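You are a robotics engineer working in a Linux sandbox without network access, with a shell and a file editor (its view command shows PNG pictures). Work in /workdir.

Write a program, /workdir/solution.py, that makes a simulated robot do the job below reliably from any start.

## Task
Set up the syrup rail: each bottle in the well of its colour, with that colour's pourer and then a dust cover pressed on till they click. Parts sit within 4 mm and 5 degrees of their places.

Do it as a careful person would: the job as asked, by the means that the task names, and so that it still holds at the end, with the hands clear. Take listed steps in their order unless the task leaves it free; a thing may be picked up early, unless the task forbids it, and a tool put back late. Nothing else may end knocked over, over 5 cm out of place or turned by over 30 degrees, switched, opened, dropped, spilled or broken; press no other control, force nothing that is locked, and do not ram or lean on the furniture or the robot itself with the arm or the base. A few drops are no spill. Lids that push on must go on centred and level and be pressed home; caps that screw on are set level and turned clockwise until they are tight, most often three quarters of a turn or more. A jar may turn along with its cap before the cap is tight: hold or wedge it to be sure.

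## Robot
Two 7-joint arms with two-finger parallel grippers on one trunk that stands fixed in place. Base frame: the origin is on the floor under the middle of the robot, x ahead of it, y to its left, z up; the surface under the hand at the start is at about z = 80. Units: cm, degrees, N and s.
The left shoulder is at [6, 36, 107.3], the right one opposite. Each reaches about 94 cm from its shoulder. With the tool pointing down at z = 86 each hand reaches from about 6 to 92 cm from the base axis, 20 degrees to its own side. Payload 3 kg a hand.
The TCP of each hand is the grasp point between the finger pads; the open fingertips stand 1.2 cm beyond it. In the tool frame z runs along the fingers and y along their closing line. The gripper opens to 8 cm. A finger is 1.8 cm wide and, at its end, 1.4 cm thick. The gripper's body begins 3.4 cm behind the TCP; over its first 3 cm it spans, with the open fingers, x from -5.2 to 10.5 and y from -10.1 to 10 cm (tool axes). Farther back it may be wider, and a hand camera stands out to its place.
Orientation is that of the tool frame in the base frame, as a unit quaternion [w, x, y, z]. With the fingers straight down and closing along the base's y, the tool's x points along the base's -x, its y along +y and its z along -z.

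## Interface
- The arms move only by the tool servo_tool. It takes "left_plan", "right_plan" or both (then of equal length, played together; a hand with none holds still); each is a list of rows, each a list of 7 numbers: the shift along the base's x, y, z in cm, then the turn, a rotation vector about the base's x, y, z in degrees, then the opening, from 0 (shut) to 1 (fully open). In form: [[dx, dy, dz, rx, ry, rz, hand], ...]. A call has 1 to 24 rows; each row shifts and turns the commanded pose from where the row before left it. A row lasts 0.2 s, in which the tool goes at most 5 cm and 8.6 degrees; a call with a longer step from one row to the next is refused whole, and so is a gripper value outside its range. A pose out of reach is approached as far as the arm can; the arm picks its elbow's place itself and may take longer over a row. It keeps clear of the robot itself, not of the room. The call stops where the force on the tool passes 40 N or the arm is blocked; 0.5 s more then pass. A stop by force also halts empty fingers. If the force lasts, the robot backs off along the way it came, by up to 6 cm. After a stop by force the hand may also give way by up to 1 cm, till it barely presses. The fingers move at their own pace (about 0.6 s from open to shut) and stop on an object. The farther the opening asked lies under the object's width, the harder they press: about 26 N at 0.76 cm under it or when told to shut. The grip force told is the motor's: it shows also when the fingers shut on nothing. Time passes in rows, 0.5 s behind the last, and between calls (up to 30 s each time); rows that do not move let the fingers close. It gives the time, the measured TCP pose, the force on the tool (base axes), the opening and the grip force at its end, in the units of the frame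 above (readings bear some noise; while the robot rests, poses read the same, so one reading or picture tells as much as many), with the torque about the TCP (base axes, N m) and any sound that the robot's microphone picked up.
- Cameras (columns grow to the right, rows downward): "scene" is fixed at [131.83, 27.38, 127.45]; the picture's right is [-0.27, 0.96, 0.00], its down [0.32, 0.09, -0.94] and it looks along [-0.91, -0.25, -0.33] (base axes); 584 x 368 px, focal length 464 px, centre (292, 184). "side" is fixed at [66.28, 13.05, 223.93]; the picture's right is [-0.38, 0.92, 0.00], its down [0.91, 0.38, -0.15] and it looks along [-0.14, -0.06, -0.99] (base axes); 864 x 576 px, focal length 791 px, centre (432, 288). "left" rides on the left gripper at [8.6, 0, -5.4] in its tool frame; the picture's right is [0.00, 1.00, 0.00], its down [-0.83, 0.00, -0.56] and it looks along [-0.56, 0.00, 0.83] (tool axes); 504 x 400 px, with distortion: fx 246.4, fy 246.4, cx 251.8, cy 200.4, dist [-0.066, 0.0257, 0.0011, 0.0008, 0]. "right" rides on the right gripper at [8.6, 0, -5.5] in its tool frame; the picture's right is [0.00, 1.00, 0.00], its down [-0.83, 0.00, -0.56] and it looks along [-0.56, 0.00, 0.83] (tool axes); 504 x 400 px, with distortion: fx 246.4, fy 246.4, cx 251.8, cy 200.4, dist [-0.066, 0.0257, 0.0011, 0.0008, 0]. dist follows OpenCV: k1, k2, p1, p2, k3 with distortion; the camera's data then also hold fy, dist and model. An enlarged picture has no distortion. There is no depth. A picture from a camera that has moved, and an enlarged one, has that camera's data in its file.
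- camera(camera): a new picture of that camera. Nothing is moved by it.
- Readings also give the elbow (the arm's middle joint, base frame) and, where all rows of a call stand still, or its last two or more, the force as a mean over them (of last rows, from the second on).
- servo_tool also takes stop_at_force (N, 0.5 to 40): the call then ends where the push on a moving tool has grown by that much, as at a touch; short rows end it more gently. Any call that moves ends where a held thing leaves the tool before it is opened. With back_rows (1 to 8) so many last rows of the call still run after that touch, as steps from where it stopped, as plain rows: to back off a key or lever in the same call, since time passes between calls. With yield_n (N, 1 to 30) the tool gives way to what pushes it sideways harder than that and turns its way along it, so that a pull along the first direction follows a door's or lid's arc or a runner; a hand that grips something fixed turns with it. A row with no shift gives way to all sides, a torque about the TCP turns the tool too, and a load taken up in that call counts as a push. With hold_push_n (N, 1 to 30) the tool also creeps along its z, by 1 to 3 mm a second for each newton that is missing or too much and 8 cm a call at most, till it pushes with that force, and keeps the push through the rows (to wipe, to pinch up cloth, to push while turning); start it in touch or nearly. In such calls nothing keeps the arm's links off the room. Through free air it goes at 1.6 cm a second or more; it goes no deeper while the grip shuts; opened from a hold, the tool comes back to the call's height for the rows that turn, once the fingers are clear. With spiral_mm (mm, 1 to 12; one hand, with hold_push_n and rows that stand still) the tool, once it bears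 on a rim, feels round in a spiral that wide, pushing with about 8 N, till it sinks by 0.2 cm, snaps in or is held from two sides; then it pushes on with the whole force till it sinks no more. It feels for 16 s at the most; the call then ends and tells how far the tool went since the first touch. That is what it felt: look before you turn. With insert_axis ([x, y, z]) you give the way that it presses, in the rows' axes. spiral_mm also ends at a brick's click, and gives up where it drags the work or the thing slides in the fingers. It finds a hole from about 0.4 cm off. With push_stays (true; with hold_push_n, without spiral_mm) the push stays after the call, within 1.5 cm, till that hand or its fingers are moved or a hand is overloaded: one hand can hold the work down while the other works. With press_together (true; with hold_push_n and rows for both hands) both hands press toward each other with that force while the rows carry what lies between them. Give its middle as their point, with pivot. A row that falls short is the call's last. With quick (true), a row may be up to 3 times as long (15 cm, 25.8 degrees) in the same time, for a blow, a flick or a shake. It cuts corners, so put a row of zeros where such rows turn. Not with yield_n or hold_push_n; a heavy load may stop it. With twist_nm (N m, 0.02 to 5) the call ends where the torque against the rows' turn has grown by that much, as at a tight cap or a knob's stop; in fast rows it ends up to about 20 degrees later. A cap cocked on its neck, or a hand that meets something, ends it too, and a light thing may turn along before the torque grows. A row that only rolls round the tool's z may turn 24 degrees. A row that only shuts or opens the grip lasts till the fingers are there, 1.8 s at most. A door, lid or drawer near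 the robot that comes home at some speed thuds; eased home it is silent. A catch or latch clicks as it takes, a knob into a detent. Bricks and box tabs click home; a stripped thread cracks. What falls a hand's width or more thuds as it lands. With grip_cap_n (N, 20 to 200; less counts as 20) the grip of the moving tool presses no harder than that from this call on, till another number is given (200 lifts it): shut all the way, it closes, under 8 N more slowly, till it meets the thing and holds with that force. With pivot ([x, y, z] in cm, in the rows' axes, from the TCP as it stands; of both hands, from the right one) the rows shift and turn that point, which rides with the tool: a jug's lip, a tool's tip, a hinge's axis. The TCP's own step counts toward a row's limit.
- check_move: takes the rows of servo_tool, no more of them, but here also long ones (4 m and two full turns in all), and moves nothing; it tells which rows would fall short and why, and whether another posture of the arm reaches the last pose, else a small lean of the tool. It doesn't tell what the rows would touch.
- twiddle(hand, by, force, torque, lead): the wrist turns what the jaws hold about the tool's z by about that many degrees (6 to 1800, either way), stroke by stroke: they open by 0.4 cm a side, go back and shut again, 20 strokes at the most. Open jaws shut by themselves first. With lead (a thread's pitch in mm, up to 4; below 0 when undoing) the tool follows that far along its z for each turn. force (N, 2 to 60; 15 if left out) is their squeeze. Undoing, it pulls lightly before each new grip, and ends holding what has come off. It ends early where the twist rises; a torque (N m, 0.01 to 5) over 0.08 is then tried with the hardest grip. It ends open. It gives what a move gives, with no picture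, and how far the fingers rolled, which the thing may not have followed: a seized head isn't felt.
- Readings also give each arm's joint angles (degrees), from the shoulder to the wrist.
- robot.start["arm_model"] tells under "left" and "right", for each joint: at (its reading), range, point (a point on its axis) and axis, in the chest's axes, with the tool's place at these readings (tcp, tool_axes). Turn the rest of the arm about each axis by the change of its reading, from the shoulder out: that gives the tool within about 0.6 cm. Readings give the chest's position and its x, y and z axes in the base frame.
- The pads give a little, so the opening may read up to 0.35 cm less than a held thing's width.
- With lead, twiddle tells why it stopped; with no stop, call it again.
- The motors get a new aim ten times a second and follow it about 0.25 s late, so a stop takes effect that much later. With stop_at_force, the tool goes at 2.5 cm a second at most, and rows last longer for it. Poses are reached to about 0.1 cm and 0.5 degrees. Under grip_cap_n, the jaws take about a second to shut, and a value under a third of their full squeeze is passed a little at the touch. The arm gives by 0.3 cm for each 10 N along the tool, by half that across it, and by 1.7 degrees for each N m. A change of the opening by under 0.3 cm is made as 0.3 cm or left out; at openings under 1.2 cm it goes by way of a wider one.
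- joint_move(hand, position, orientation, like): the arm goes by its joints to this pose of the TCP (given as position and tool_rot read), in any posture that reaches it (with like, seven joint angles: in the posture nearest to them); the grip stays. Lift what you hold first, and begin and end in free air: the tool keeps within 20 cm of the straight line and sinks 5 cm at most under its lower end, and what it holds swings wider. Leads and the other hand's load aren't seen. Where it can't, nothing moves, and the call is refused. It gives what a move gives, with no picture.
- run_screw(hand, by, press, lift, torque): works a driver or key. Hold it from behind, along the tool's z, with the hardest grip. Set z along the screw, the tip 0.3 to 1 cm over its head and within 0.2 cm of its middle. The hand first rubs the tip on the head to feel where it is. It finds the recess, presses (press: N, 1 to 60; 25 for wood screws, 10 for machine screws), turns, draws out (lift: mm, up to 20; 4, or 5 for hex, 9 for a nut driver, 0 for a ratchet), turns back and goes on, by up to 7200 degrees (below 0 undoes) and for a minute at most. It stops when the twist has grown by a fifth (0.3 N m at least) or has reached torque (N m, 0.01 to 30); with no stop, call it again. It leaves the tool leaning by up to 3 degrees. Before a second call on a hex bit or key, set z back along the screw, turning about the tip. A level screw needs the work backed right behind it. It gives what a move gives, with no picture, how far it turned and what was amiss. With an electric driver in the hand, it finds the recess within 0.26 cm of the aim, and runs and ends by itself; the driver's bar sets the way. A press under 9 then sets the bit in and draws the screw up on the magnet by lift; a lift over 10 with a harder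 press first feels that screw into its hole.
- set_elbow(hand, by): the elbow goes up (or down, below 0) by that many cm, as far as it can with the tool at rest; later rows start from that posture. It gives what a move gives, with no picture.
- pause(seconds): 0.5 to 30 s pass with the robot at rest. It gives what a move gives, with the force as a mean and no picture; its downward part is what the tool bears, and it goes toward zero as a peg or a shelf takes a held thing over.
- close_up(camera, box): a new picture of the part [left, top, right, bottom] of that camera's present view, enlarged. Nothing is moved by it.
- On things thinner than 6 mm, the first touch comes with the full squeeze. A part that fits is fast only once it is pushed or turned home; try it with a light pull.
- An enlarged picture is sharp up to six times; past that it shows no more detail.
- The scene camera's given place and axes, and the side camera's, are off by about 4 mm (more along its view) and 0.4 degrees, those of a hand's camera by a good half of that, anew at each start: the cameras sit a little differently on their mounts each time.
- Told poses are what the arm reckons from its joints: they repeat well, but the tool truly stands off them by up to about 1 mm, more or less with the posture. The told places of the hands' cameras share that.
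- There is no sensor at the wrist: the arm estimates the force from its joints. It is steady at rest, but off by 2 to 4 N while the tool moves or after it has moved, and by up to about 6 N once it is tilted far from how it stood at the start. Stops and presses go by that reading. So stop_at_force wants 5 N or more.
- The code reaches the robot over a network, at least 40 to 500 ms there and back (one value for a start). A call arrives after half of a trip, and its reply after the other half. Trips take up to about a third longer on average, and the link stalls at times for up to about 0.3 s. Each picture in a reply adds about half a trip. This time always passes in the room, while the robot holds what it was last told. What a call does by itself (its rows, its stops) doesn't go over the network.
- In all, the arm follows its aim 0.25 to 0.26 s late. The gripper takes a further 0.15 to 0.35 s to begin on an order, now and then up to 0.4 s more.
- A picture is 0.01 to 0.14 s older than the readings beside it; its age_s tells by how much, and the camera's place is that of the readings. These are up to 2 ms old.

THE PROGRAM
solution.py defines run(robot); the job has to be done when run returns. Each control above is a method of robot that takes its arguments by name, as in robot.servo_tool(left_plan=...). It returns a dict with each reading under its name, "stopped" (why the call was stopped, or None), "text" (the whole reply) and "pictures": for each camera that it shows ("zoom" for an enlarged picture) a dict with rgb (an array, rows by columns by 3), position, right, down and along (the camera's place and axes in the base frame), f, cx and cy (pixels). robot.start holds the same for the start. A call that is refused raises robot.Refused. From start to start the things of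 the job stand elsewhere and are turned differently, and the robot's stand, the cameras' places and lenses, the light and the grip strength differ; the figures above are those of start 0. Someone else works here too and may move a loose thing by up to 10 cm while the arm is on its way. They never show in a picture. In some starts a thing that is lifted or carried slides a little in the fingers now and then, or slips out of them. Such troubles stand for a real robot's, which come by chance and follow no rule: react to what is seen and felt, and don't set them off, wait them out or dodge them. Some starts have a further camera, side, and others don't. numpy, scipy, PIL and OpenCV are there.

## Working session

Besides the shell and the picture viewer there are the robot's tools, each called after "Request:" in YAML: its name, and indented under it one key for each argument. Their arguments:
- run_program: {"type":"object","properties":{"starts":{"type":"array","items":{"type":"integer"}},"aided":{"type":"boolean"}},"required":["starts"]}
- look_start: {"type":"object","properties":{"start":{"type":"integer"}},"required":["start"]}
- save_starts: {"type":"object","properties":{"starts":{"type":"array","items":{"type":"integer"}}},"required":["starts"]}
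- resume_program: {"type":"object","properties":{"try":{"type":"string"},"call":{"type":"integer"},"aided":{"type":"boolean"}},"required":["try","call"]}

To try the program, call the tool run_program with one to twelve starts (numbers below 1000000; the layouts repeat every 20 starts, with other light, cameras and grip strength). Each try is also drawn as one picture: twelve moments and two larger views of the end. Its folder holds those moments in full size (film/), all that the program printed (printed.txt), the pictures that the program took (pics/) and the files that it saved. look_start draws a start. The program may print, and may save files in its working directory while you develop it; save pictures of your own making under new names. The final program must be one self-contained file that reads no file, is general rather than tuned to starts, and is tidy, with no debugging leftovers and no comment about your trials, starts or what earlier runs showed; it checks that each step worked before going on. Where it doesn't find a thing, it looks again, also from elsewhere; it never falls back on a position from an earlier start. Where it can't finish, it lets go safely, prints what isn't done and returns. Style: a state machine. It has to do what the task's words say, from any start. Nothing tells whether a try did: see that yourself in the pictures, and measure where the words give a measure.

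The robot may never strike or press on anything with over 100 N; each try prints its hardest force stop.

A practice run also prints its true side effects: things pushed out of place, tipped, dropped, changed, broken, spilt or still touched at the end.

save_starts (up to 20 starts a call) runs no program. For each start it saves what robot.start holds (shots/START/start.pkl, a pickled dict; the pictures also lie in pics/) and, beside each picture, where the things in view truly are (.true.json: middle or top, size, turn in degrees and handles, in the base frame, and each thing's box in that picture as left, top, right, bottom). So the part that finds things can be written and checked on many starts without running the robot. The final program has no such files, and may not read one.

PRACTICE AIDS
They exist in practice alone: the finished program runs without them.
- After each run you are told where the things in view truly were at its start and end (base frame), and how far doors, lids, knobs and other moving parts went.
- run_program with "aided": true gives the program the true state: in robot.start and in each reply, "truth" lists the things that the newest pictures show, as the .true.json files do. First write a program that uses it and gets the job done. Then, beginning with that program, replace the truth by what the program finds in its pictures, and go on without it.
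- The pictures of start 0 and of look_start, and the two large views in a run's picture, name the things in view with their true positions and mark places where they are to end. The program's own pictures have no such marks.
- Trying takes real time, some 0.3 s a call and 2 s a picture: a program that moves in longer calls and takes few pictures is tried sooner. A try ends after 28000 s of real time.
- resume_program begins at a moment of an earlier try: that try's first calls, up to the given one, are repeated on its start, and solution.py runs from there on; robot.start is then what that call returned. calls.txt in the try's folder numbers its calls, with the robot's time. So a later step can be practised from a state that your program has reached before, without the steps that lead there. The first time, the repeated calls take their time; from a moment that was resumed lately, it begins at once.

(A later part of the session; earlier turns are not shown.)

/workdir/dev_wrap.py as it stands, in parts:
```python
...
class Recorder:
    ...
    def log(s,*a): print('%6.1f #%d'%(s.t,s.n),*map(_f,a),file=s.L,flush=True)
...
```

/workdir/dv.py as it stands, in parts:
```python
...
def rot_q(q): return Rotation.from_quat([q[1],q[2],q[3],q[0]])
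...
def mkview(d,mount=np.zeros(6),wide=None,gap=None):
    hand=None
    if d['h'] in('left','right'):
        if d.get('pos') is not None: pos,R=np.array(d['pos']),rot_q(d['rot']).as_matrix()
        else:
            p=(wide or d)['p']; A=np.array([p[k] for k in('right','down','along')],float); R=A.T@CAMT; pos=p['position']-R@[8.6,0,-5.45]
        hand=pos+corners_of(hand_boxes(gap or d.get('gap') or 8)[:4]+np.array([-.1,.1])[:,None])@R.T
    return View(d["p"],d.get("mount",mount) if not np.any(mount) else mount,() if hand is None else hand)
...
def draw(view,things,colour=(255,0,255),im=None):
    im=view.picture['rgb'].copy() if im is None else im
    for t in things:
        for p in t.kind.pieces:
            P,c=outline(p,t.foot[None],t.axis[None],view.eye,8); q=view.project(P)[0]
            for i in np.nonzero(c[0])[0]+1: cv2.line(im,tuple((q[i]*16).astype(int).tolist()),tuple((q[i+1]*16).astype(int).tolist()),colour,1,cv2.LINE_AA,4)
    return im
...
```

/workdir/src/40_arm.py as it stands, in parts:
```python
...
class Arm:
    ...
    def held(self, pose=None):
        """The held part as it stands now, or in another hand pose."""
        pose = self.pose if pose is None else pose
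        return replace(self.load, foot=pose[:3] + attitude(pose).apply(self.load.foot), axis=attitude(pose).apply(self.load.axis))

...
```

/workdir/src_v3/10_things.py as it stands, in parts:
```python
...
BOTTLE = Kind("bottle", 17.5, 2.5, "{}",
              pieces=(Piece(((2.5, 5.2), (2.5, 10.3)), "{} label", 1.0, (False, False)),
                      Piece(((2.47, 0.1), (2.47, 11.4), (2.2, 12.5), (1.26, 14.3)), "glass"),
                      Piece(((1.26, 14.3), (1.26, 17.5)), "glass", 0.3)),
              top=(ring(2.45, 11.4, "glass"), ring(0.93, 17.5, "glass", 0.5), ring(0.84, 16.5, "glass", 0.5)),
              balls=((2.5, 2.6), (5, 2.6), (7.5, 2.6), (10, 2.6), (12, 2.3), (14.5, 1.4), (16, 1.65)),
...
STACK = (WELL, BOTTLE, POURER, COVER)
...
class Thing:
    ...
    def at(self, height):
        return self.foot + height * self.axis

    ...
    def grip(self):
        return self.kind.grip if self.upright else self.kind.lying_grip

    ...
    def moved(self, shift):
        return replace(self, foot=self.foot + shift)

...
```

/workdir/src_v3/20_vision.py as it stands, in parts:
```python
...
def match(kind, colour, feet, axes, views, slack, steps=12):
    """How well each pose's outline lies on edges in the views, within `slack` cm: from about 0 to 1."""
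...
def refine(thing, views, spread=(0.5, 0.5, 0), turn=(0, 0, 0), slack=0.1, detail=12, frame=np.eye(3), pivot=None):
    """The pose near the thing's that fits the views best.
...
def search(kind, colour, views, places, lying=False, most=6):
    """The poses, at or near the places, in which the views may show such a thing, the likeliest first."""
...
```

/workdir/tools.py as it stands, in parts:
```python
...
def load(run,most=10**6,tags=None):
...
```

Request:
run_program:
  starts: [2,11,13,15]
  aided: true

```text
start 2: the program ran to its end; ended at 1587 s after 949 calls; force stops 1, the hardest at 40 N; side effects: none; picture: runs/021_start2/film.png
truly, at the start (base frame, cm): syrup rail middle [60.0, 6.1, 82.3], turned -91.0 degrees; grenadine syrup bottle middle [62.4, 30.1, 89.6], turned -82.0 degrees; honey syrup bottle middle [53.4, 39.0, 89.6], turned -102.0 degrees; mint syrup bottle middle [62.4, 39.1, 89.6], turned -85.0 degrees; violet syrup bottle middle [53.4, 30.0, 89.6], turned -94.0 degrees; red pourer middle [51.3, -28.8, 85.3], turned -111.0 degrees; clear dust cover middle [63.6, -20.7, 84.9], turned -111.0 degrees; yellow pourer middle [55.7, -17.6, 85.3], turned -111.0 degrees; clear dust cover middle [61.4, -26.3, 84.9], turned -111.0 degrees; green pourer middle [49.1, -34.4, 85.3], turned -111.0 degrees; clear dust cover middle [59.2, -31.9, 84.9], turned -111.0 degrees; purple pourer middle [53.5, -23.2, 85.3], turned -111.0 degrees; clear dust cover middle [57.0, -37.5, 84.9], turned -111.0 degrees; pourer board middle [56.6, -27.6, 81.7], turned -111.0 degrees; syrup bottle board middle [57.9, 34.5, 80.4], turned -90.0 degrees; bottle cap middle [71.5, 46.4, 91.6], turned -80.0 degrees
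truly, at the end (base frame, cm): syrup rail middle [60.0, 6.1, 82.3], turned -91.0 degrees; grenadine syrup bottle middle [60.2, 18.0, 89.5], turned -82.0 degrees; honey syrup bottle middle [60.1, 10.1, 89.5], turned -103.0 degrees; mint syrup bottle middle [59.8, 2.1, 89.5], turned -86.0 degrees; violet syrup bottle middle [59.8, -6.0, 89.5], turned -145.0 degrees; red pourer middle [60.2, 18.0, 100.1], turned -1.0 degrees; clear dust cover middle [60.2, 18.0, 100.8], turned 38.0 degrees; yellow pourer middle [60.1, 10.1, 100.1], turned -11.0 degrees; clear dust cover middle [60.1, 10.1, 100.8], turned -111.0 degrees; green pourer middle [59.8, 2.1, 100.1], turned -111.0 degrees; clear dust cover middle [59.8, 2.1, 100.8], turned -101.0 degrees; purple pourer middle [59.8, -6.0, 100.1], turned -120.0 degrees; clear dust cover middle [59.8, -6.0, 100.8], turned -102.0 degrees

start 11: the program ran to its end; ended at 1189 s after 679 calls; force stops 2, the hardest at 49 N; side effects: none; picture: runs/021_start11/film.png
truly, at the start (base frame, cm): syrup rail middle [65.7, 8.6, 82.3], turned -89.0 degrees; grenadine syrup bottle middle [59.4, 33.4, 89.6], turned -94.0 degrees; honey syrup bottle middle [52.5, 44.1, 89.6], turned -114.0 degrees; mint syrup bottle middle [61.3, 42.2, 89.6], turned -97.0 degrees; violet syrup bottle middle [50.6, 35.3, 89.6], turned -106.0 degrees; red pourer middle [51.4, -26.4, 85.3], turned -103.0 degrees; clear dust cover middle [62.4, -16.6, 84.9], turned -103.0 degrees; yellow pourer middle [54.1, -14.7, 85.3], turned -103.0 degrees; clear dust cover middle [61.0, -22.4, 84.9], turned -103.0 degrees; green pourer middle [50.0, -32.2, 85.3], turned -103.0 degrees; clear dust cover middle [59.7, -28.3, 84.9],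 turned -103.0 degrees; purple pourer middle [52.7, -20.5, 85.3], turned -103.0 degrees; clear dust cover middle [58.3, -34.1, 84.9], turned -103.0 degrees; pourer board middle [56.5, -24.4, 81.7], turned -103.0 degrees; shot glass middle [73.0, -38.0, 83.0], turned -90.0 degrees; syrup bottle board middle [56.0, 38.7, 80.4], turned -102.0 degrees
truly, at the end (base frame, cm): syrup rail middle [65.7, 8.6, 82.3], turned -89.0 degrees; grenadine syrup bottle middle [65.4, 20.5, 89.5], turned -92.0 degrees; honey syrup bottle middle [65.7, 12.5, 89.5], turned -118.0 degrees; mint syrup bottle middle [65.8, 4.5, 89.5], turned -95.0 degrees; violet syrup bottle middle [65.9, -3.3, 89.5], turned -146.0 degrees; red pourer middle [65.4, 20.5, 100.1], turned -34.0 degrees; clear dust cover middle [65.4, 20.5, 100.8], turned -33.0 degrees; yellow pourer middle [65.7, 12.5, 100.1], turned -34.0 degrees; clear dust cover middle [65.7, 12.5, 100.8], turned 7.0 degrees; green pourer middle [65.8, 4.5, 100.1], turned 87.0 degrees; clear dust cover middle [65.8, 4.5, 100.8], turned 27.0 degrees; purple pourer middle [65.9, -3.3, 100.1], turned -124.0 degrees; clear dust cover middle [65.9, -3.3, 100.8], turned -104.0 degrees

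start 13: the program ran to its end; ended at 1077 s after 637 calls; force stops 1, the hardest at 44 N; side effects: none; picture: runs/021_start13/film.png
truly, at the start (base frame, cm): syrup rail middle [69.1, 6.9, 82.3], turned -109.0 degrees; grenadine syrup bottle middle [59.7, 32.8, 89.6], turned -80.0 degrees; honey syrup bottle middle [50.3, 41.4, 89.6], turned -100.0 degrees; mint syrup bottle middle [59.3, 41.8, 89.6], turned -83.0 degrees; violet syrup bottle middle [50.7, 32.4, 89.6], turned -92.0 degrees; red pourer middle [54.4, -31.8, 85.3], turned -89.0 degrees; clear dust cover middle [62.8, -19.7, 84.9], turned -89.0 degrees; yellow pourer middle [54.3, -19.8, 85.3], turned -89.0 degrees; clear dust cover middle [62.8, -25.7, 84.9], turned -89.0 degrees; green pourer middle [54.5, -37.8, 85.3], turned -89.0 degrees; clear dust cover middle [62.9, -31.7, 84.9], turned -89.0 degrees; purple pourer middle [54.3, -25.8, 85.3], turned -89.0 degrees; clear dust cover middle [63.0, -37.7, 84.9], turned -89.0 degrees; pourer board middle [58.9, -28.8, 81.7], turned -89.0 degrees; shot glass middle [73.0, -38.0, 83.0], turned -90.0 degrees; syrup bottle board middle [55.0, 37.1, 80.4], turned -88.0 degrees
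truly, at the end (base frame, cm): syrup rail middle [69.1, 6.9, 82.3], turned -109.0 degrees; grenadine syrup bottle middle [73.0, 18.3, 89.5], turned -76.0 degrees; honey syrup bottle middle [70.4, 10.8, 89.5], turned 6.0 degrees; mint syrup bottle middle [67.9, 3.1, 89.5], turned -88.0 degrees; violet syrup bottle middle [65.3, -4.4, 89.5], turned -102.0 degrees; red pourer middle [73.0, 18.3, 100.1], turned -50.0 degrees; clear dust cover middle [73.0, 18.3, 100.8], turned -11.0 degrees; yellow pourer middle [70.4, 10.8, 100.1], turned -99.0 degrees; clear dust cover middle [70.4, 10.8, 100.8], turned -38.0 degrees; green pourer middle [67.9, 3.1, 100.1], turned 101.0 degrees; clear dust cover middle [67.9, 3.1, 100.8], turned -27.0 degrees; purple pourer middle [65.3, -4.4, 100.1], turned -79.0 degrees; clear dust cover middle [65.3, -4.4, 100.8], turned -58.0 degrees

start 15: the program ran to its end; ended at 2026 s after 1080 calls; force stops 0; side effects: none; picture: runs/021_start15/film.png
truly, at the start (base frame, cm): syrup rail middle [69.5, 7.1, 82.3], turned -78.0 degrees; grenadine syrup bottle middle [58.6, 33.4, 89.6], turned -87.0 degrees; honey syrup bottle middle [50.4, 43.1, 89.6], turned -107.0 degrees; mint syrup bottle middle [59.4, 42.3, 89.6], turned -90.0 degrees; violet syrup bottle middle [49.7, 34.1, 89.6], turned -99.0 degrees; red pourer middle [48.4, -30.7, 85.3], turned -91.0 degrees; clear dust cover middle [57.1, -18.8, 84.9], turned -91.0 degrees; yellow pourer middle [48.6, -18.7, 85.3], turned -91.0 degrees; clear dust cover middle [57.0, -24.8, 84.9], turned -91.0 degrees; green pourer middle [48.3, -36.7, 85.3], turned -91.0 degrees; clear dust cover middle [56.9, -30.8, 84.9], turned -91.0 degrees; purple pourer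 middle [48.5, -24.7, 85.3], turned -91.0 degrees; clear dust cover middle [56.8, -36.8, 84.9], turned -91.0 degrees; pourer board middle [53.0, -27.7, 81.7], turned -91.0 degrees; syrup bottle board middle [54.5, 38.2, 80.4], turned -95.0 degrees; bottle cap middle [71.5, 46.4, 91.6], turned -80.0 degrees
truly, at the end (base frame, cm): syrup rail middle [69.5, 7.1, 82.3], turned -78.0 degrees; grenadine syrup bottle middle [67.2, 18.9, 89.5], turned -88.0 degrees; honey syrup bottle middle [68.8, 11.0, 89.5], turned 144.0 degrees; mint syrup bottle middle [70.4, 3.2, 89.5], turned -140.0 degrees; violet syrup bottle middle [72.1, -4.7, 89.5], turned -179.0 degrees; red pourer middle [67.2, 18.9, 100.1], turned -41.0 degrees; clear dust cover middle [67.2, 18.9, 100.8], turned -89.0 degrees; yellow pourer middle [68.8, 11.0, 100.1], turned -92.0 degrees; clear dust cover middle [68.8, 11.0, 100.8], turned -32.0 degrees; green pourer middle [70.4, 3.2, 100.1], turned 80.0 degrees; clear dust cover middle [70.4, 3.2, 100.8], turned 55.0 degrees; purple pourer middle [72.1, -4.7, 100.1], turned 58.0 degrees; clear dust cover middle [72.1, -4.7, 100.8], turned 7.0 degrees
```

```bash
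cd /workdir && python ev2.py 021 | cut -c1-330; grep -H "passed\|blocked" runs/021_*/log.txt | cut -c1-220
```

```text
== 021_start11 The syrup rail is set up. 
  #48 DROP purple bottle rail; #63 AIM:the purple well is not where it was; 
  #131 DROP yellow bottle before; #140 miss; #159 none; 
  #204 DROP red bottle after; #206 PICK:the red bottle has been moved; 
  #231 DROP red pourer before; #239 miss; 
  #293 DROP yellow pourer after; #295 PICK:the yellow pourer has been moved; #329 HARD; #329 PRESS:the yellow pourer does not click; #342 aside(s0.73 tilt92 cost 6.7); #400 HARD; 
  #409 DROP purple pourer after; #411 PICK:the purple pourer has been moved; #418 miss; 
  #467 DROP cover rail; #480 AIM:the red pourer is not where it was; 
  #531 DROP cover before; 
  #568 DROP cover after; #570 PICK:the cover has been moved; 
  #606 DROP cover after; #609 PICK:the cover has been moved; #619 miss
== 021_start13 The syrup rail is set up. 
  #42 DROP purple bottle before; #51 miss; 
  #98 DROP green bottle after; #102 PICK:something is in the way of the fingers; #112 miss; 
  #159 DROP yellow bottle rail; #173 AIM:the yellow well is not where it was; 
  #243 DROP red pourer before; #252 miss; 
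  #303 DROP yellow pourer after; #306 PICK:the yellow pourer has been moved; 
  #367 DROP purple pourer after; #369 PICK:the purple pourer has been moved; #376 miss; 
  #419 DROP cover before; #447 HARD; 
  #457 DROP cover rail; #470 AIM:the yellow pourer is not where it was; 
  #527 DROP cover after; #529 PICK:the cover has been moved; #539 miss; 
  #590 DROP cover after; #593 PICK:something is in the way of the fingers
== 021_start15 Not done: cover of the red well 
  #50 DROP purple bottle after; #54 PICK:something is in the way of the fingers; 
  #110 DROP yellow bottle rail; #127 AIM:the yellow well is not where it was; 
  #173 DROP red bottle before; #182 miss; 
  #250 DROP yellow pourer before; #256 miss; 
  #306 DROP green pourer after; #308 PICK:the green pourer has been moved; 
  #329 CARRY:the green pourer slipped out of the left hand; #355 aside(s0.72 tilt92 cost 8.6); 
  #399 DROP purple pourer after; #402 PICK:the purple pourer has been moved; #409 miss; 
  #461 DROP cover after; #464 PICK:the cover has been moved; #474 miss; 
  #519 DROP cover before; #531 PICK:something is in the way of the fingers; #541 PICK:something is in the way of the fingers; 
  #553 CARRY:the cover slipped out of the right hand; 
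  #606 DROP cover after; #608 PICK:the cover has been moved; 
  #623 CARRY:the cover slipped out of the right hand; 
  #674 DROP cover rail; #710 INSERT:the cover does not go in; seat False 0.24; #755 INSPECT-fail; #783 miss; #808 miss; #833 miss; #858 miss; #883 miss; #914 miss; #941 miss; #972 miss; #1000 miss; #1026 miss; #1051 miss
== 021_start2 Not done: cover of the red well 
  #48 DROP purple bottle rail; #60 AIM:the purple well is not where it was; 
  #129 DROP yellow bottle before; #138 miss; 
  #183 DROP red bottle after; #188 PICK:the fingers did not get the red bottle; #198 miss; 
  #271 DROP yellow pourer after; #273 PICK:the yellow pourer has been moved; #300 HARD; 
  #308 DROP green pourer after; #310 PICK:the green pourer has been moved; #317 miss; 
  #360 DROP purple pourer before; #367 miss; #418 miss; 
  #444 DROP cover after; #446 PICK:the cover has been moved; 
  #475 DROP cover before; #487 PICK:the cover has been moved; 
  #520 DROP cover after; #522 PICK:the cover has been moved; #534 PICK:the cover has been moved; 
  #565 DROP cover rail; #599 INSERT:the cover does not go in; seat False 0.21; #639 INSPECT-fail; #667 miss; #692 miss; #723 miss; #748 miss; #775 miss; #803 miss; #831 miss; #858 miss; #883 miss; #910 aside(s0.58 tilt0 cost 1.3); #912 PICK:the cover has been moved; #919 miss
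runs/021_start11/log.txt: 625.0 #329      !  5 (left ):  passed its limit at 46 N (rea   z 99.97 F 0.0 gap 0.56 
runs/021_start11/log.txt: 742.9 #400      !  7 (right ):  passed its limit at 49 N (re snap  z 101.03 F 4.8 gap 0.8 
runs/021_start13/log.txt: 794.1 #447      !  7 (left ):  passed its limit at 44 N (rea snap  z 102.46 F 3.7 gap 3.36 
runs/021_start2/log.txt: 573.3 #300      !  7 (right ):  passed its limit at 40 N (re snap  z 101.28 F 1.3 gap 0.84 
```

```bash
cd /workdir && awk '/#29[3-9] |#3[0-4][0-9] /' runs/021_start11/log.txt | cut -c1-200; echo; awk '/#39[0-9] |#40[0-2] /' runs/021_start11/log.txt | cut -c1-200; echo;  awk '/#44[0-9] /' runs/021_start13/log.txt | cut -c1-200; echo;  awk '/#29[0-9] |#30[01] /' runs/021_start2/log.txt | cut -c1-200
```

```text
 566.5 #293      above yellow pourer@[54.11, -14.69, 81.11] s0.86 d [0.01, -0.01, -0.19] err[0.01, 0.01, -0.24] tilt0 yellow
 566.5 #293 LOCATE > PICK yellow pourer@[54.11, -14.69, 81.3] s0.86 b-175 err[0.01, 0.01, -0.05] tilt0 yellow left cost 1.9 pitch 0 yaws 120 120  cpu1
 566.5 #293 INJECTED drop yellow pourer after [-1.37, 0.3, 0.0]
 572.1 #295      hover s0.52 [1.21, -0.12, 0.0]
 572.1 #295 PICK RAISED Trouble('the yellow pourer has been moved')
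 572.1 #295 PRINT Trouble in state PICK: the yellow pourer has been moved
 574.1 #296 CHOOSE > LOCATE yellow yellow pourer@[52.74, -14.39, 81.3] s0.86 b-175 cpu0
 581.3 #305      above yellow pourer@[54.11, -14.65, 81.16] s0.89 d [0.04, 0.01, -0.14] err[0.01, 0.05, -0.19] tilt0 yellow
 581.3 #305 LOCATE > PICK yellow pourer@[54.11, -14.65, 81.3] s0.89 b175 err[0.01, 0.05, -0.05] tilt0 yellow left cost 2.4 pitch 5 yaws 200 230  cpu1
 587.4 #307      hover s0.51 [-0.2, -0.1, 0.0]
 592.4 #309 PICK > CARRY 0.8 z 86.59 cpu0
 605.2 #314      hold gap 0.56 true off [-0.34, 0.02, 2.83] tilt 11 / 10
 605.2 #315      above yellow bottle@[65.65, 12.45, 80.49] s0.81 d [0.04, -0.16, -0.31] err[-0.05, -0.05, -0.26] tilt0 honey
 609.3 #318      !  2 (left ):  changed by as much as was ask   z 105.46 F -3.0 gap 0.56 
 614.5 #322      !  6 (left ):  changed by as much as was ask   z 103.78 F -0.1 gap 0.56 
 625.0 #329      !  5 (left ):  passed its limit at 46 N (rea   z 99.97 F 0.0 gap 0.56 
 625.0 #329 PRESS RAISED Trouble('the yellow pourer does not click')
 625.0 #329 PRINT Trouble in state PRESS: the yellow pourer does not click
 633.9 #334      !  9 (left ):  changed by as much as was ask   z 86.95 F 0.5 gap 0.56 
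 637.3 #336 CHOOSE > LOCATE yellow yellow pourer@[53.07, 13.02, 81.66] s0.89 cpu0
 643.0 #342 LOCATE > PICK yellow pourer@[54.8, 14.74, 81.34] ax[-0.72, -0.7, 0.02] s0.73 err[-0.03, -0.01, 0.13] tilt92 yellow left cost 6.7 pitch 43 yaws 44 70 to spot [50.05905477 19.16225166] cpu2
 650.4 #345      hover s0.76 [0.13, 0.11, 0.0]
 654.8 #347 PICK > PUT_DOWN 0.72 z 81.73 cpu0

 731.9 #394      hold gap 0.8 true off [0.09, 0.05, -0.04] tilt 5 / 5
 731.9 #395      above green bottle@[65.88, 4.54, 80.97] s0.79 d [0.09, -0.01, 0.17] err[0.08, 0.04, 0.22] tilt0 mint
 742.9 #400      !  7 (right ):  passed its limit at 49 N (re snap  z 101.03 F 4.8 gap 0.8 
 746.5 #402 CHOOSE > LOCATE purple purple pourer@[52.83, -20.45, 81.3] s0.49 cpu0

 794.1 #447      !  7 (left ):  passed its limit at 44 N (rea snap  z 102.46 F 3.7 gap 3.36 

 562.2 #294      hold gap 0.84 true off [-0.02, -0.04, -0.06] tilt 6 / 5
 562.2 #295      above yellow bottle@[60.15, 10.11, 80.61] s0.86 d [-0.1, -0.07, -0.19] err[-0.05, -0.09, -0.14] tilt0 honey
 573.3 #300      !  7 (right ):  passed its limit at 40 N (re snap  z 101.28 F 1.3 gap 0.84 
```

```bash
cd /workdir && awk '/#56[5-9] |#5[7-9][0-9] |#6[0-6][0-9] /' runs/021_start2/log.txt | cut -c1-200
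```

```text
 999.9 #565      above cover@[56.91, -37.61, 80.94] s0.87 d [0.01, -0.02, 0.04] err[-0.09, -0.11, 0.09] tilt0 clear
 999.9 #565 LOCATE > PICK cover@[56.91, -37.61, 80.9] s0.87 err[-0.09, -0.11, 0.05] tilt0 clear right cost 0.0 pitch 0 yaws -220 -220  cpu1
 999.9 #565 INJECTED drop cover rail [2.24, -2.0, 0.0]
1005.9 #567      hover s0.87 [0.02, -0.06, 0.0]
1010.8 #569 PICK > CARRY 3.38 z 86.76 cpu0
1021.1 #575      hold gap 3.34 true off [0.01, -0.01, 0.04] tilt 15 / 14
1021.1 #576      above purple pourer@[60.95, -6.99, 100.38] s0.48 d [-1.01, 0.82, 4.28] err[1.25, -1.09, 4.23] tilt0 purple
1031.1 #582      !  6 (right ):  changed by as much as was as   z 105.52 F 0.8 gap 3.34 
1035.8 #586      !  6 (right ):  changed by as much as was as   z 105.56 F 0.5 gap 3.34 
1040.4 #590      !  6 (right ):  changed by as much as was as   z 105.49 F 1.9 gap 3.34 
1045.0 #594      !  5 (right ):  changed by as much as was as   z 105.53 F 0.7 gap 3.34 
1049.6 #598      !  5 (right ):  changed by as much as was as   z 105.5 F -0.7 gap 3.34 
1050.4 #599 INSERT RAISED Trouble('the cover does not go in')
1050.4 #599 PRINT Trouble in state INSERT: the cover does not go in
1060.1 #604      !  13 (right ):  changed by as much as was a   z 85.86 F 1.5 gap 3.34 
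1063.0 #606 CHOOSE > LOCATE purple cover@[48.6, -1.99, 80.0] s0.87 cpu0
1070.3 #612      above cover@[48.53, -2.05, 80.15] s1.00 d [0.02, -0.01, 0.15] err[-0.07, -0.05, 0.2] tilt0 clear
1070.3 #612 LOCATE > PICK cover@[48.53, -2.05, 80.0] s1.00 err[-0.07, -0.05, 0.05] tilt0 clear right cost 0.1 pitch 0 yaws -150 -140  cpu1
1075.1 #614      hover s0.99 [0.03, -0.02, 0.0]
1080.0 #616 PICK > CARRY 3.42 z 85.8 cpu0
1086.8 #620      hold gap 3.42 true off [-0.03, -0.0, 0.01] tilt 15 / 15
1086.8 #621      above purple pourer@[59.73, -5.98, 96.07] s0.89 d [-1.21, 1.01, -0.03] err[-0.07, -0.08, -0.08] tilt0 purple
1099.4 #626      !  14 (right ):  changed by as much as was a   z 102.6 F 2.2 gap 3.42 
1101.5 #627      !  7 (right ):  changed by as much as was as snap  z 102.47 F 1.8 gap 3.42 
1104.4 #629 CHOOSE > INSPECT purple cover@[48.53, -2.05, 80.0] s1.00 cpu0
1121.5 #639      seat cover False 0.21
1121.5 #639 INSPECT > SURVEY cpu1
1147.3 #657 TAKE_STOCK > CHOOSE 
1153.6 #658 CHOOSE > LOCATE red cover@[40.02, 74.49, 80.9] s0.62 cpu0
1160.4 #667      above cover@[37.93, 76.7, 77.84] s0.37 d [-0.62, -0.63, -2.16] err[-22.27, 58.7, -18.91] tilt0 clear
1160.4 #667 LOCATE > SURVEY cpu1
```

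```bash
cd /workdir && awk '/#47[5-9] |#4[89][0-9] |#52[0-9] |#53[0-9] |#54[0-9] /' runs/021_start2/log.txt | grep -v PRINT | cut -c1-180; echo; awk '/#519 |#5[2-4][0-9] /' runs/021_start15/log.txt | grep -v PRINT| cut -c1-180; echo; python - <<'E'
import glob,re
for d in sorted(glob.glob('/workdir/runs/0*_*')):
    if d.split('/')[-1][:3] not in('016','017','018','019','021'): continue
    w=None
    for l in open(d+'/log.txt'):
        if 'PICK > ' in l: w=l.split()[5]
        if 'true off' in l:
            v=eval(re.search(r'\[.*\]',l).group(0))
            if max(map(abs,v))>.3: print(d[-11:],w,re.sub(' +',' ',l.strip()))
        if 'slipped' in l and 'RAISED' in l: print(d[-11:],re.sub(' +',' ',l.strip())[:90])
E
```

```text
 869.7 #475 CHOOSE > LOCATE yellow cover@[61.24, -26.31, 80.9] s0.65 cpu0
 869.7 #475 INJECTED drop cover before [2.96, -0.48, 0.0]
 878.9 #485      above cover@[61.28, -26.38, 80.9] s0.90 d [0.51, -0.03, 0.9] err[-0.02, -0.08, 0.05] tilt0 clear
 878.9 #485 LOCATE > PICK cover@[61.28, -26.38, 80.0] s0.90 err[-0.02, -0.08, -0.85] tilt0 clear right cost 1.6 pitch 10 yaws -80 30  cpu1
 883.0 #487      hover s0.68 [-0.26, 1.13, 0.0]
 883.0 #487 PICK RAISED Trouble('the cover has been moved')
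 885.0 #488 CHOOSE > LOCATE yellow cover@[61.28, -26.38, 80.0] s0.90 cpu0
 889.1 #494      above cover@[61.29, -26.43, 80.91] s0.90 d [0.02, -0.02, 0.01] err[-0.01, -0.13, 0.06] tilt0 clear
 889.1 #494 LOCATE > PICK cover@[61.29, -26.43, 80.9] s0.90 err[-0.01, -0.13, 0.05] tilt0 clear right cost 2.3 pitch 0 yaws -140 -140  cpu1
 894.5 #496      hover s0.86 [0.04, 0.12, 0.0]
 899.5 #498 PICK > CARRY 3.46 z 86.8 cpu0
 936.5 #520      above cover@[59.04, -32.0, 80.9] s0.90 d [-0.01, -0.01, -0.0] err[-0.06, -0.1, 0.05] tilt0 clear
 936.5 #520 LOCATE > PICK cover@[59.04, -32.0, 80.9] s0.90 err[-0.06, -0.1, 0.05] tilt0 clear right cost 0.0 pitch 0 yaws -140 -140  cpu1
 936.5 #520 INJECTED drop cover after [5.98, -0.53, 0.0]
 939.6 #522      hover s0.09 [0.45, 0.52, 0.0]
 939.6 #522 PICK RAISED Trouble('the cover has been moved')
 941.6 #523 CHOOSE > LOCATE green cover@[65.02, -32.54, 80.9] s0.90 cpu0
 948.9 #532      above cover@[59.04, -32.0, 80.88] s0.90 d [-0.27, -0.11, 0.88] err[-0.06, -0.1, 0.03] tilt0 clear
 948.9 #532 LOCATE > PICK cover@[59.04, -32.0, 80.0] s0.90 err[-0.06, -0.1, -0.85] tilt0 clear right cost 0.3 pitch 0 yaws -140 -140  cpu1
 951.9 #534      hover s0.74 [1.04, 0.76, 0.0]
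 951.9 #534 PICK RAISED Trouble('the cover has been moved')
 953.9 #535 CHOOSE > LOCATE green cover@[59.04, -32.0, 80.0] s0.90 cpu0
 957.9 #541      above cover@[59.05, -32.02, 80.88] s0.91 d [-0.01, -0.02, -0.02] err[-0.05, -0.12, 0.03] tilt0 clear
 957.9 #541 LOCATE > PICK cover@[59.05, -32.02, 80.9] s0.91 err[-0.05, -0.12, 0.05] tilt0 clear right cost 0.1 pitch 0 yaws -110 -100  cpu1
 961.7 #543      hover s0.69 [0.03, 0.11, 0.0]
 967.3 #545 PICK > CARRY 3.46 z 86.74 cpu0

1053.2 #519 CHOOSE > LOCATE yellow cover@[57.0, -30.89, 80.9] s0.68 cpu0
1053.2 #519 INJECTED drop cover before [-2.13, -2.11, 0.0]
1061.8 #528      above cover@[56.95, -30.88, 80.85] s0.90 d [-0.18, -0.17, -0.05] err[0.05, -0.08, 0.0] tilt0 clear
1061.8 #528 LOCATE > PICK cover@[56.95, -30.88, 80.9] s0.90 err[0.05, -0.08, 0.05] tilt0 clear right cost 4.5 pitch 30 yaws -110 20  cpu1
1064.4 #530      hover s0.75 [0.02, 0.03, 0.0]
1067.7 #531      !  6 (right ):  changed by as much as was as   z 87.67 F 1.5 gap 4.71 
1067.7 #531 PICK RAISED Trouble('something is in the way of the fingers')
1069.7 #532 CHOOSE > LOCATE yellow cover@[56.95, -30.88, 80.9] s0.90 cpu0
1075.2 #538      above cover@[57.0, -30.87, 80.82] s0.89 d [0.01, -0.01, -0.08] err[0.1, -0.07, -0.03] tilt0 clear
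1075.2 #538 LOCATE > PICK cover@[57.0, -30.87, 80.9] s0.89 err[0.1, -0.07, 0.05] tilt0 clear right cost 4.6 pitch 30 yaws -80 20  cpu1
1078.7 #540      hover s0.71 [-0.01, 0.03, 0.0]
1082.0 #541      !  5 (right ):  changed by as much as was as   z 87.66 F 2.3 gap 4.71 
1082.0 #541 PICK RAISED Trouble('something is in the way of the fingers')
1084.0 #542 CHOOSE > LOCATE yellow cover@[57.0, -30.87, 80.9] s0.89 cpu0
1089.4 #548      above cover@[57.03, -30.87, 80.86] s0.89 d [0.03, 0.0, -0.04] err[0.13, -0.07, 0.01] tilt0 clear
1089.4 #548 LOCATE > PICK cover@[57.03, -30.87, 80.9] s0.89 err[0.13, -0.07, 0.05] tilt0 clear right cost 5.4 pitch 25 yaws -50 20  cpu1

016_start11 498.3 #272 CARRY RAISED Dropped('the cover slipped out of the right hand')
016_start15 3.1 177.7 #81 hold gap 3.04 true off [0.38, -0.04, 0.1] tilt 5 / 0
016_start15 0.82 392.4 #194 hold gap 0.72 true off [-0.25, 0.07, 1.29] tilt 5 / 0
016_start15 516.0 #261 CARRY RAISED Dropped('the purple pourer slipped out of the right hand')
/016_start4 414.6 #238 CARRY RAISED Dropped('the cover slipped out of the left hand')
/016_start4 704.0 #411 CARRY RAISED Dropped('the cover slipped out of the left hand')
/016_start4 3.31 768.5 #452 hold gap 3.31 true off [-0.21, -0.02, 0.94] tilt 175 / 5
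/016_start4 3.42 814.8 #491 hold gap 3.42 true off [-0.2, -0.05, 0.85] tilt 175 / 5
/016_start4 3.42 861.8 #530 hold gap 3.42 true off [-0.19, 0.02, 0.83] tilt 175 / 5
/016_start4 3.33 908.9 #570 hold gap 3.31 true off [-0.19, -0.03, 0.86] tilt 175 / 5
/016_start4 3.42 955.3 #609 hold gap 3.42 true off [-0.2, -0.02, 0.89] tilt 175 / 5
/016_start4 3.42 1001.8 #649 hold gap 3.42 true off [-0.12, -0.02, 0.88] tilt 175 / 5
/016_start4 3.31 1048.0 #688 hold gap 3.31 true off [-0.2, 0.01, 0.92] tilt 175 / 5
/017_start1 3.05 140.3 #58 hold gap 2.99 true off [0.44, -0.01, 0.05] tilt 3 / 0
/017_start1 556.8 #284 CARRY RAISED Dropped('the green pourer slipped out of the right hand')
/017_start1 837.2 #421 CARRY RAISED Dropped('the cover slipped out of the right hand')
/017_start2 429.3 #229 CARRY RAISED Dropped('the yellow pourer slipped out of the left hand')
/017_start2 989.7 #519 CARRY RAISED Dropped('the purple pourer slipped out of the right hand')
/017_start2 1086.2 #575 CARRY RAISED Dropped('the cover slipped out of the right hand')
/017_start2 1189.3 #634 CARRY RAISED Dropped('the cover slipped out of the right hand')
/017_start3 3.05 125.2 #58 hold gap 2.53 true off [0.39, -0.01, 3.05] tilt 7 / 0
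/017_start3 462.4 #255 CARRY RAISED Dropped('the purple pourer slipped out of the left hand')
/017_start5 161.4 #79 CARRY RAISED Dropped('the green bottle slipped out of the left hand')
/017_start5 593.8 #362 CARRY RAISED Dropped('the cover slipped out of the right hand')
/017_start6 299.6 #153 CARRY RAISED Dropped('the red pourer slipped out of the right hand')
/017_start6 411.6 #208 CARRY RAISED Dropped('the yellow pourer slipped out of the left hand')
/017_start6 716.4 #364 CARRY RAISED Dropped('the cover slipped out of the right hand')
/017_start6 831.2 #422 CARRY RAISED Dropped('the cover slipped out of the right hand')
018_start12 404.2 #237 CARRY RAISED Dropped('the cover slipped out of the left hand')
/018_start7 521.4 #289 CARRY RAISED Dropped('the cover slipped out of the right hand')
/018_start8 391.8 #236 CARRY RAISED Dropped('the cover slipped out of the right hand')
/019_start1 416.5 #185 CARRY RAISED Dropped('the red pourer slipped out of the left hand')
019_start19 3.43 1203.0 #627 hold gap 3.43 true off [-0.28, -0.0, 0.91] tilt 179 / 0
/019_start5 483.8 #256 CARRY RAISED Dropped('the green pourer slipped out of the right hand')
/019_start5 3.37 1305.1 #701 hold gap 3.37 true off [0.09, 0.0, 0.96] tilt 161 / 20
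/019_start5 1438.2 #783 CARRY RAISED Dropped('the cover slipped out of the right hand')
/019_start9 3.42 1016.7 #558 hold gap 3.42 true off [-0.03, 0.01, 0.87] tilt 165 / 15
/019_start9 3.42 1102.8 #609 hold gap 3.42 true off [0.07, -0.11, 0.87] tilt 165 / 15
021_start11 3.08 126.4 #59 hold gap 3.12 true off [-0.32, 0.11, -0.09] tilt 3 / 1
021_start11 0.8 605.2 #314 hold gap 0.56 true off [-0.34, 0.02, 2.83] tilt 11 / 10
021_start15 678.6 #329 CARRY RAISED Dropped('the green pourer slipped out of the left hand')
021_start15 1100.3 #553 CARRY RAISED Dropped('the cover slipped out of the right hand')
021_start15 1222.0 #623 CARRY RAISED Dropped('the cover slipped out of the right hand')
```

```bash
cd /workdir && awk '/#4[6-9][0-9] |#5[01][0-9] |^   cover/' runs/021_start15/log.txt | grep -v "PRINT\|above\|hover\| ! " | sed -n '/#461/,/#519/p' | cut -c1-150; cat tools.py | head -30; cat > t25.py <<'E'
from dv import *
kind={k.name:k for k in STACK}[sys.argv[1]]; E=[]; ims=[]
for run in sys.argv[2:]:
  for rd in sorted(glob.glob('runs/%s'%run)):
    for d in load(rd[5:],tags=['AIM']):
        if d['key']=='zoom' or not d['load'] or d['load'][0]!=kind.name: continue
        R=rot_q(d['rot']).as_matrix(); v=mkview(d); held=Thing(kind,d['load'][1],np.array(d['pos'])+R@d['load'][2],R@d['load'][3])
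        L=[x for x in d['truth'] if ('syrup bottle' if kind is BOTTLE else kind.name) in x['name']]; m=held.at(kind.height/2)
        x=min(L,key=lambda x:np.linalg.norm(x['centre']-m)); off=(x['centre']-m)@R
        s=np.arange(-1,3.6,.1); sc=match(kind,held.colour,held.foot-s[:,None]*held.axis,np.tile(held.axis,(len(s),1)),[v],.15)
        f=refine(held.moved(-s[sc.argmax()]*held.axis),[v],(.15,.1,.15),(0,3,0),frame=R.T,pivot=held.grip[0])
        e=(f.at(kind.height/2)-x['centre'])@R; E.append([*e,f.score,s[sc.argmax()],sc.max()])
        if abs(off).max()>.5 or abs(e).max()>.5: print(rd,d['n'],'off',off.round(2),'slide %.1f s%.2f s0 %.2f'%(s[sc.argmax()],sc.max(),sc[10]),'err',e.round(2),'s%.2f'%f.score); ims.append(draw(v,[f])[150:400,130:380])
print(len(E)); print(np.percentile(E,[0,5,50,95,100],axis=0).round(2))
if ims: cv2.imwrite('/tmp/a.png',cv2.resize(np.hstack(ims[:4]),None,fx=1.6,fy=1.6)[...,::-1])
E
python t25.py pourer '016_*' '018_*' '021_*'
```

```text
 928.9 #461 LOCATE > PICK cover@[57.2, -18.8, 80.9] s0.90 err[0.1, 0.0, 0.05] tilt0 clear left cost 1.7 pitch 0 yaws 100 100  cpu1
 928.9 #461 INJECTED drop cover after [2.82, 5.3, 0.0]
 935.6 #464 PICK RAISED Trouble('the cover has been moved')
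 950.8 #468      joint_move [-7.5, -47.7, -19.1, 141.2, -13.8, 85.1, -109.5]
 950.8 #468 CHOOSE > LOCATE red cover@[60.02, -13.5, 80.9] s0.90 cpu0
 962.3 #474 LOCATE > SURVEY cpu1
 993.9 #492 TAKE_STOCK > CHOOSE 
   cover@[56.91, -36.93, 80.9] s0.73 
   cover@[57.0, -30.89, 80.9] s0.68 
   cover@[73.72, 62.18, 80.0] s0.78 
   cover@[57.32, -18.87, 80.9] s0.69 cpu3
1002.2 #493 CHOOSE > LOCATE red cover@[57.32, -18.87, 80.9] s0.69 cpu0
1012.5 #500 LOCATE > PICK cover@[57.2, -18.76, 80.9] s0.90 err[0.1, 0.04, 0.05] tilt0 clear left cost 0.4 pitch 15 yaws -10 -10  cpu1
1021.9 #504 PICK > CARRY 3.38 z 86.73 cpu0
1032.3 #509      hold gap 3.38 true off [-0.13, -0.04, 0.12] tilt 5 / 5
1053.2 #519 CHOOSE > LOCATE yellow cover@[57.0, -30.89, 80.9] s0.68 cpu0
import pickle,json,glob,numpy as np
def truth(s):
    out={}
    L=[]
    for f in sorted(glob.glob(f'shots/{s}/pics/*.true.json')):
        for t in json.load(open(f))['things']:
            key=(t['name'],tuple(t['centre']))
            if key not in out: out[key]=t
    return list(out.values())
def start(s): return pickle.load(open(f'shots/{s}/start.pkl','rb'))
import cv2
def montage(ims,cols,path,scale=1):
    h=max(i.shape[0] for i in ims); w=max(i.shape[1] for i in ims)
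    rows=(len(ims)+cols-1)//cols
    M=np.zeros((rows*h,cols*w,3),np.uint8)
    for k,i in enumerate(ims):
        M[k//cols*h:k//cols*h+i.shape[0],k%cols*w:k%cols*w+i.shape[1]]=i
    if scale!=1: M=cv2.resize(M,None,fx=scale,fy=scale,interpolation=cv2.INTER_AREA if scale<1 else cv2.INTER_CUBIC)
    cv2.imwrite(path,M[...,::-1])
from lib import project
def ray(p,uv):
    uv=np.atleast_2d(np.asarray(uv,float))
    x=(uv[:,0]-p['cx'])/p['f']; y=(uv[:,1]-p['cy'])/p.get('fy',p['f'])
    if p.get('dist') is not None:
        n=cv2.undistortPoints(np.stack([x,y],-1)[:,None],np.eye(3),np.array(p['dist'],float))[:,0]; x,y=n.T
    return x[:,None]*np.array(p['right'])+y[:,None]*np.array(p['down'])+np.array(p['along'])
def onz(p,uv,z):
    d=ray(p,uv); return np.array(p['position'])+d*((z-p['position'][2])/d[:,2])[:,None]
def ortho(p,c,z,half,res=0.02):
    g=np.arange(-half,half+1e-6,res)
runs/016_start0 146 off [ 0.15 -0.02  0.02] slide -0.0 s0.47 s0 0.47 err [-0.48  0.03  0.59] s0.48
runs/016_start0 216 off [-0.12  0.    0.02] slide 0.4 s0.53 s0 0.52 err [-0.04 -0.06  0.54] s0.57
runs/016_start15 148 off [-0.01 -0.06 -0.08] slide 0.4 s0.51 s0 0.48 err [-0.23  0.14  0.52] s0.50
runs/016_start15 194 off [-0.25  0.07  1.29] slide 2.1 s0.39 s0 0.13 err [-0.22  0.12  0.47] s0.51
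runs/016_start17 143 off [-0.03  0.04 -0.04] slide 0.7 s0.53 s0 0.40 err [-0.57  0.01  1.12] s0.52
runs/016_start17 165 off [ 0.03 -0.   -0.07] slide 0.3 s0.57 s0 0.46 err [-0.1  -0.02  0.66] s0.58
runs/016_start4 143 off [-0.04 -0.1  -0.15] slide 0.4 s0.52 s0 0.47 err [-0.24  0.14  0.82] s0.51
runs/018_start10 143 off [-0.06 -0.03 -0.06] slide 0.5 s0.45 s0 0.42 err [-0.27  0.08  0.65] s0.44
runs/018_start12 215 off [ 0.06  0.1  -0.06] slide 0.3 s0.58 s0 0.54 err [-0.14 -0.1   0.5 ] s0.57
runs/018_start13 143 off [-0.04  0.05 -0.06] slide 0.6 s0.44 s0 0.37 err [-0.66  0.05  1.1 ] s0.45
runs/018_start13 167 off [-0.09 -0.03 -0.02] slide 0.5 s0.53 s0 0.43 err [-0.11  0.12  0.56] s0.49
runs/018_start14 145 off [-0.03  0.04 -0.08] slide 0.3 s0.45 s0 0.43 err [-0.26  0.06  0.63] s0.47
runs/018_start3 144 off [-0.03 -0.01 -0.15] slide 0.4 s0.49 s0 0.46 err [-0.34  0.14  0.8 ] s0.50
runs/018_start3 166 off [ 0.02 -0.03 -0.03] slide 0.5 s0.51 s0 0.39 err [-0.14 -0.02  0.52] s0.50
runs/018_start7 146 off [-0.08 -0.08 -0.05] slide 0.2 s0.44 s0 0.43 err [-0.27  0.22  0.56] s0.48
runs/021_start11 278 off [-0.07 -0.02 -0.05] slide 0.5 s0.49 s0 0.46 err [-0.36  0.13  0.82] s0.51
runs/021_start11 314 off [-0.34  0.02  2.83] slide 3.1 s0.59 s0 0.03 err [ 0.26 -0.    0.03] s0.59
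runs/021_start11 369 off [-0.01 -0.08 -0.01] slide 0.4 s0.55 s0 0.51 err [-0.15  0.03  0.58] s0.57
runs/021_start13 288 off [-0.1  -0.04 -0.13] slide 0.7 s0.43 s0 0.36 err [-0.72  0.17  1.32] s0.46
runs/021_start13 326 off [ 0.09  0.06 -0.02] slide 0.6 s0.55 s0 0.43 err [-0.06 -0.07  0.53] s0.55
runs/021_start2 294 off [-0.02 -0.04 -0.06] slide 0.4 s0.46 s0 0.42 err [-0.32  0.22  0.71] s0.52
70
[[-0.72 -0.18 -0.02  0.43 -0.    0.39]
 [-0.43 -0.12  0.03  0.46 -0.    0.44]
 [-0.09  0.01  0.37  0.52  0.3   0.52]
 [ 0.13  0.17  0.82  0.57  0.65  0.58]
 [ 0.26  0.22  1.32  0.59  3.1   0.59]]
```

```bash
cd /workdir && sed -i 's/if abs(off).max()>.5 or abs(e).max()>.5:/E[-1].append(sc[10]\/sc.max())\n        if abs(off).max()>.5 or s[sc.argmax()]>.8 or sc[10]<.7*sc.max():/' t25.py && (python t25.py cover '01[689]_*' '021_*' > /tmp/o1 & python t25.py bottle '01[6789]_*' '021_*' > /tmp/o2; wait; cut -c1-170 /tmp/o1 /tmp/o2); python - <<'E'
import glob,re,collections
C=collections.defaultdict(list)
for d in sorted(glob.glob('/workdir/runs/0*_*')):
    if d.split('/')[-1][:3] not in('016','017','018','019','021'): continue
    for l in open(d+'/log.txt'):
        if 'PICK > ' in l: w=float(l.split()[5])
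        if 'hold gap' in l: C[round(w*2)/2].append(round(float(l.split()[4])-w,2))
for k,v in C.items(): print(k,sorted(collections.Counter(v).items()))
E
```

```text
runs/016_start4 283 off [-0.07 -0.06  0.11] slide 0.3 s0.81 s0 0.40 err [-0.2   0.06  0.21] s0.83
runs/016_start4 452 off [-0.21 -0.02  0.94] slide 0.6 s0.83 s0 0.32 err [ 0.47 -0.03 -0.47] s0.83
runs/016_start4 491 off [-0.2  -0.05  0.85] slide 0.7 s0.83 s0 0.30 err [ 0.35 -0.02 -0.3 ] s0.84
runs/016_start4 530 off [-0.19  0.02  0.83] slide 0.6 s0.83 s0 0.33 err [ 0.19 -0.05 -0.25] s0.82
runs/016_start4 570 off [-0.19 -0.03  0.86] slide 0.7 s0.86 s0 0.26 err [ 0.26  0.01 -0.27] s0.86
runs/016_start4 609 off [-0.2  -0.02  0.89] slide 0.6 s0.87 s0 0.27 err [ 0.33  0.   -0.43] s0.86
runs/016_start4 649 off [-0.12 -0.02  0.88] slide 0.6 s0.87 s0 0.28 err [ 0.12 -0.   -0.31] s0.86
runs/016_start4 688 off [-0.2   0.01  0.92] slide 0.7 s0.85 s0 0.27 err [ 0.31 -0.01 -0.4 ] s0.86
runs/018_start10 295 off [-0.04  0.08 -0.04] slide 0.4 s0.75 s0 0.49 err [ 0.21 -0.13  0.38] s0.73
runs/018_start14 263 off [ 0.09  0.04 -0.04] slide -0.5 s0.63 s0 0.42 err [ 0.72  0.03 -1.1 ] s0.79
runs/018_start14 312 off [-0.04  0.01  0.03] slide 0.4 s0.51 s0 0.33 err [-0.03 -0.12  0.41] s0.49
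runs/018_start16 240 off [-0.03  0.   -0.02] slide 1.3 s0.44 s0 0.39 err [-0.62 -0.04  1.32] s0.45
runs/018_start16 265 off [-0.07 -0.03 -0.02] slide -0.8 s0.60 s0 0.37 err [ 0.5   0.02 -0.96] s0.68
runs/018_start16 318 off [-0.06 -0.05  0.04] slide 0.5 s0.52 s0 0.33 err [ 0.01 -0.04  0.43] s0.54
runs/018_start7 267 off [-0.09  0.02  0.02] slide -0.9 s0.69 s0 0.44 err [ 0.56 -0.02 -1.18] s0.78
runs/018_start7 350 off [-0.1   0.03  0.03] slide 0.4 s0.52 s0 0.17 err [ 0.16 -0.01  0.35] s0.48
runs/019_start19 627 off [-0.28 -0.    0.91] slide 0.6 s0.86 s0 0.31 err [ 0.26 -0.1  -0.47] s0.90
runs/019_start5 701 off [0.09 0.   0.96] slide 0.6 s0.93 s0 0.71 err [ 0.08  0.05 -0.45] s0.92
runs/019_start9 558 off [-0.03  0.01  0.87] slide 0.7 s0.87 s0 0.52 err [ 0.04  0.03 -0.17] s0.86
runs/019_start9 609 off [ 0.07 -0.11  0.87] slide 0.8 s0.62 s0 0.33 err [-0.09 -0.04 -0.11] s0.61
109
[[-0.62 -0.23 -1.39  0.45 -1.    0.41  0.31]
 [-0.26 -0.16 -1.09  0.55 -0.8   0.52  0.36]
 [ 0.06 -0.01 -0.06  0.78 -0.    0.76  0.95]
 [ 0.54  0.13  0.47  0.93  0.66  0.93  1.  ]
 [ 0.91  0.26  1.32  0.95  1.3   0.94  1.  ]]
runs/017_start3 58 off [ 0.39 -0.01  3.05] slide 3.2 s0.44 s0 0.23 err [ 0.12 -0.02  0.2 ] s0.48
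121
[[-0.32 -0.14 -0.56  0.41 -0.6   0.36  0.52]
 [-0.17 -0.07 -0.41  0.45 -0.4   0.44  0.84]
 [ 0.03  0.01 -0.08  0.63 -0.1   0.64  0.98]
 [ 0.18  0.09  0.24  0.69  0.2   0.7   1.  ]
 [ 0.27  0.16  0.65  0.72  3.2   0.72  1.  ]]
3.0 [(-0.52, 1), (-0.15, 1), (-0.14, 1), (-0.13, 1), (-0.06, 2), (-0.04, 3), (-0.03, 5), (-0.02, 7), (-0.01, 3), (0.0, 94), (0.04, 2)]
1.0 [(-0.24, 1), (-0.1, 1), (0.0, 108)]
3.5 [(-0.04, 1), (-0.02, 4), (-0.01, 2), (0.0, 119)]
```

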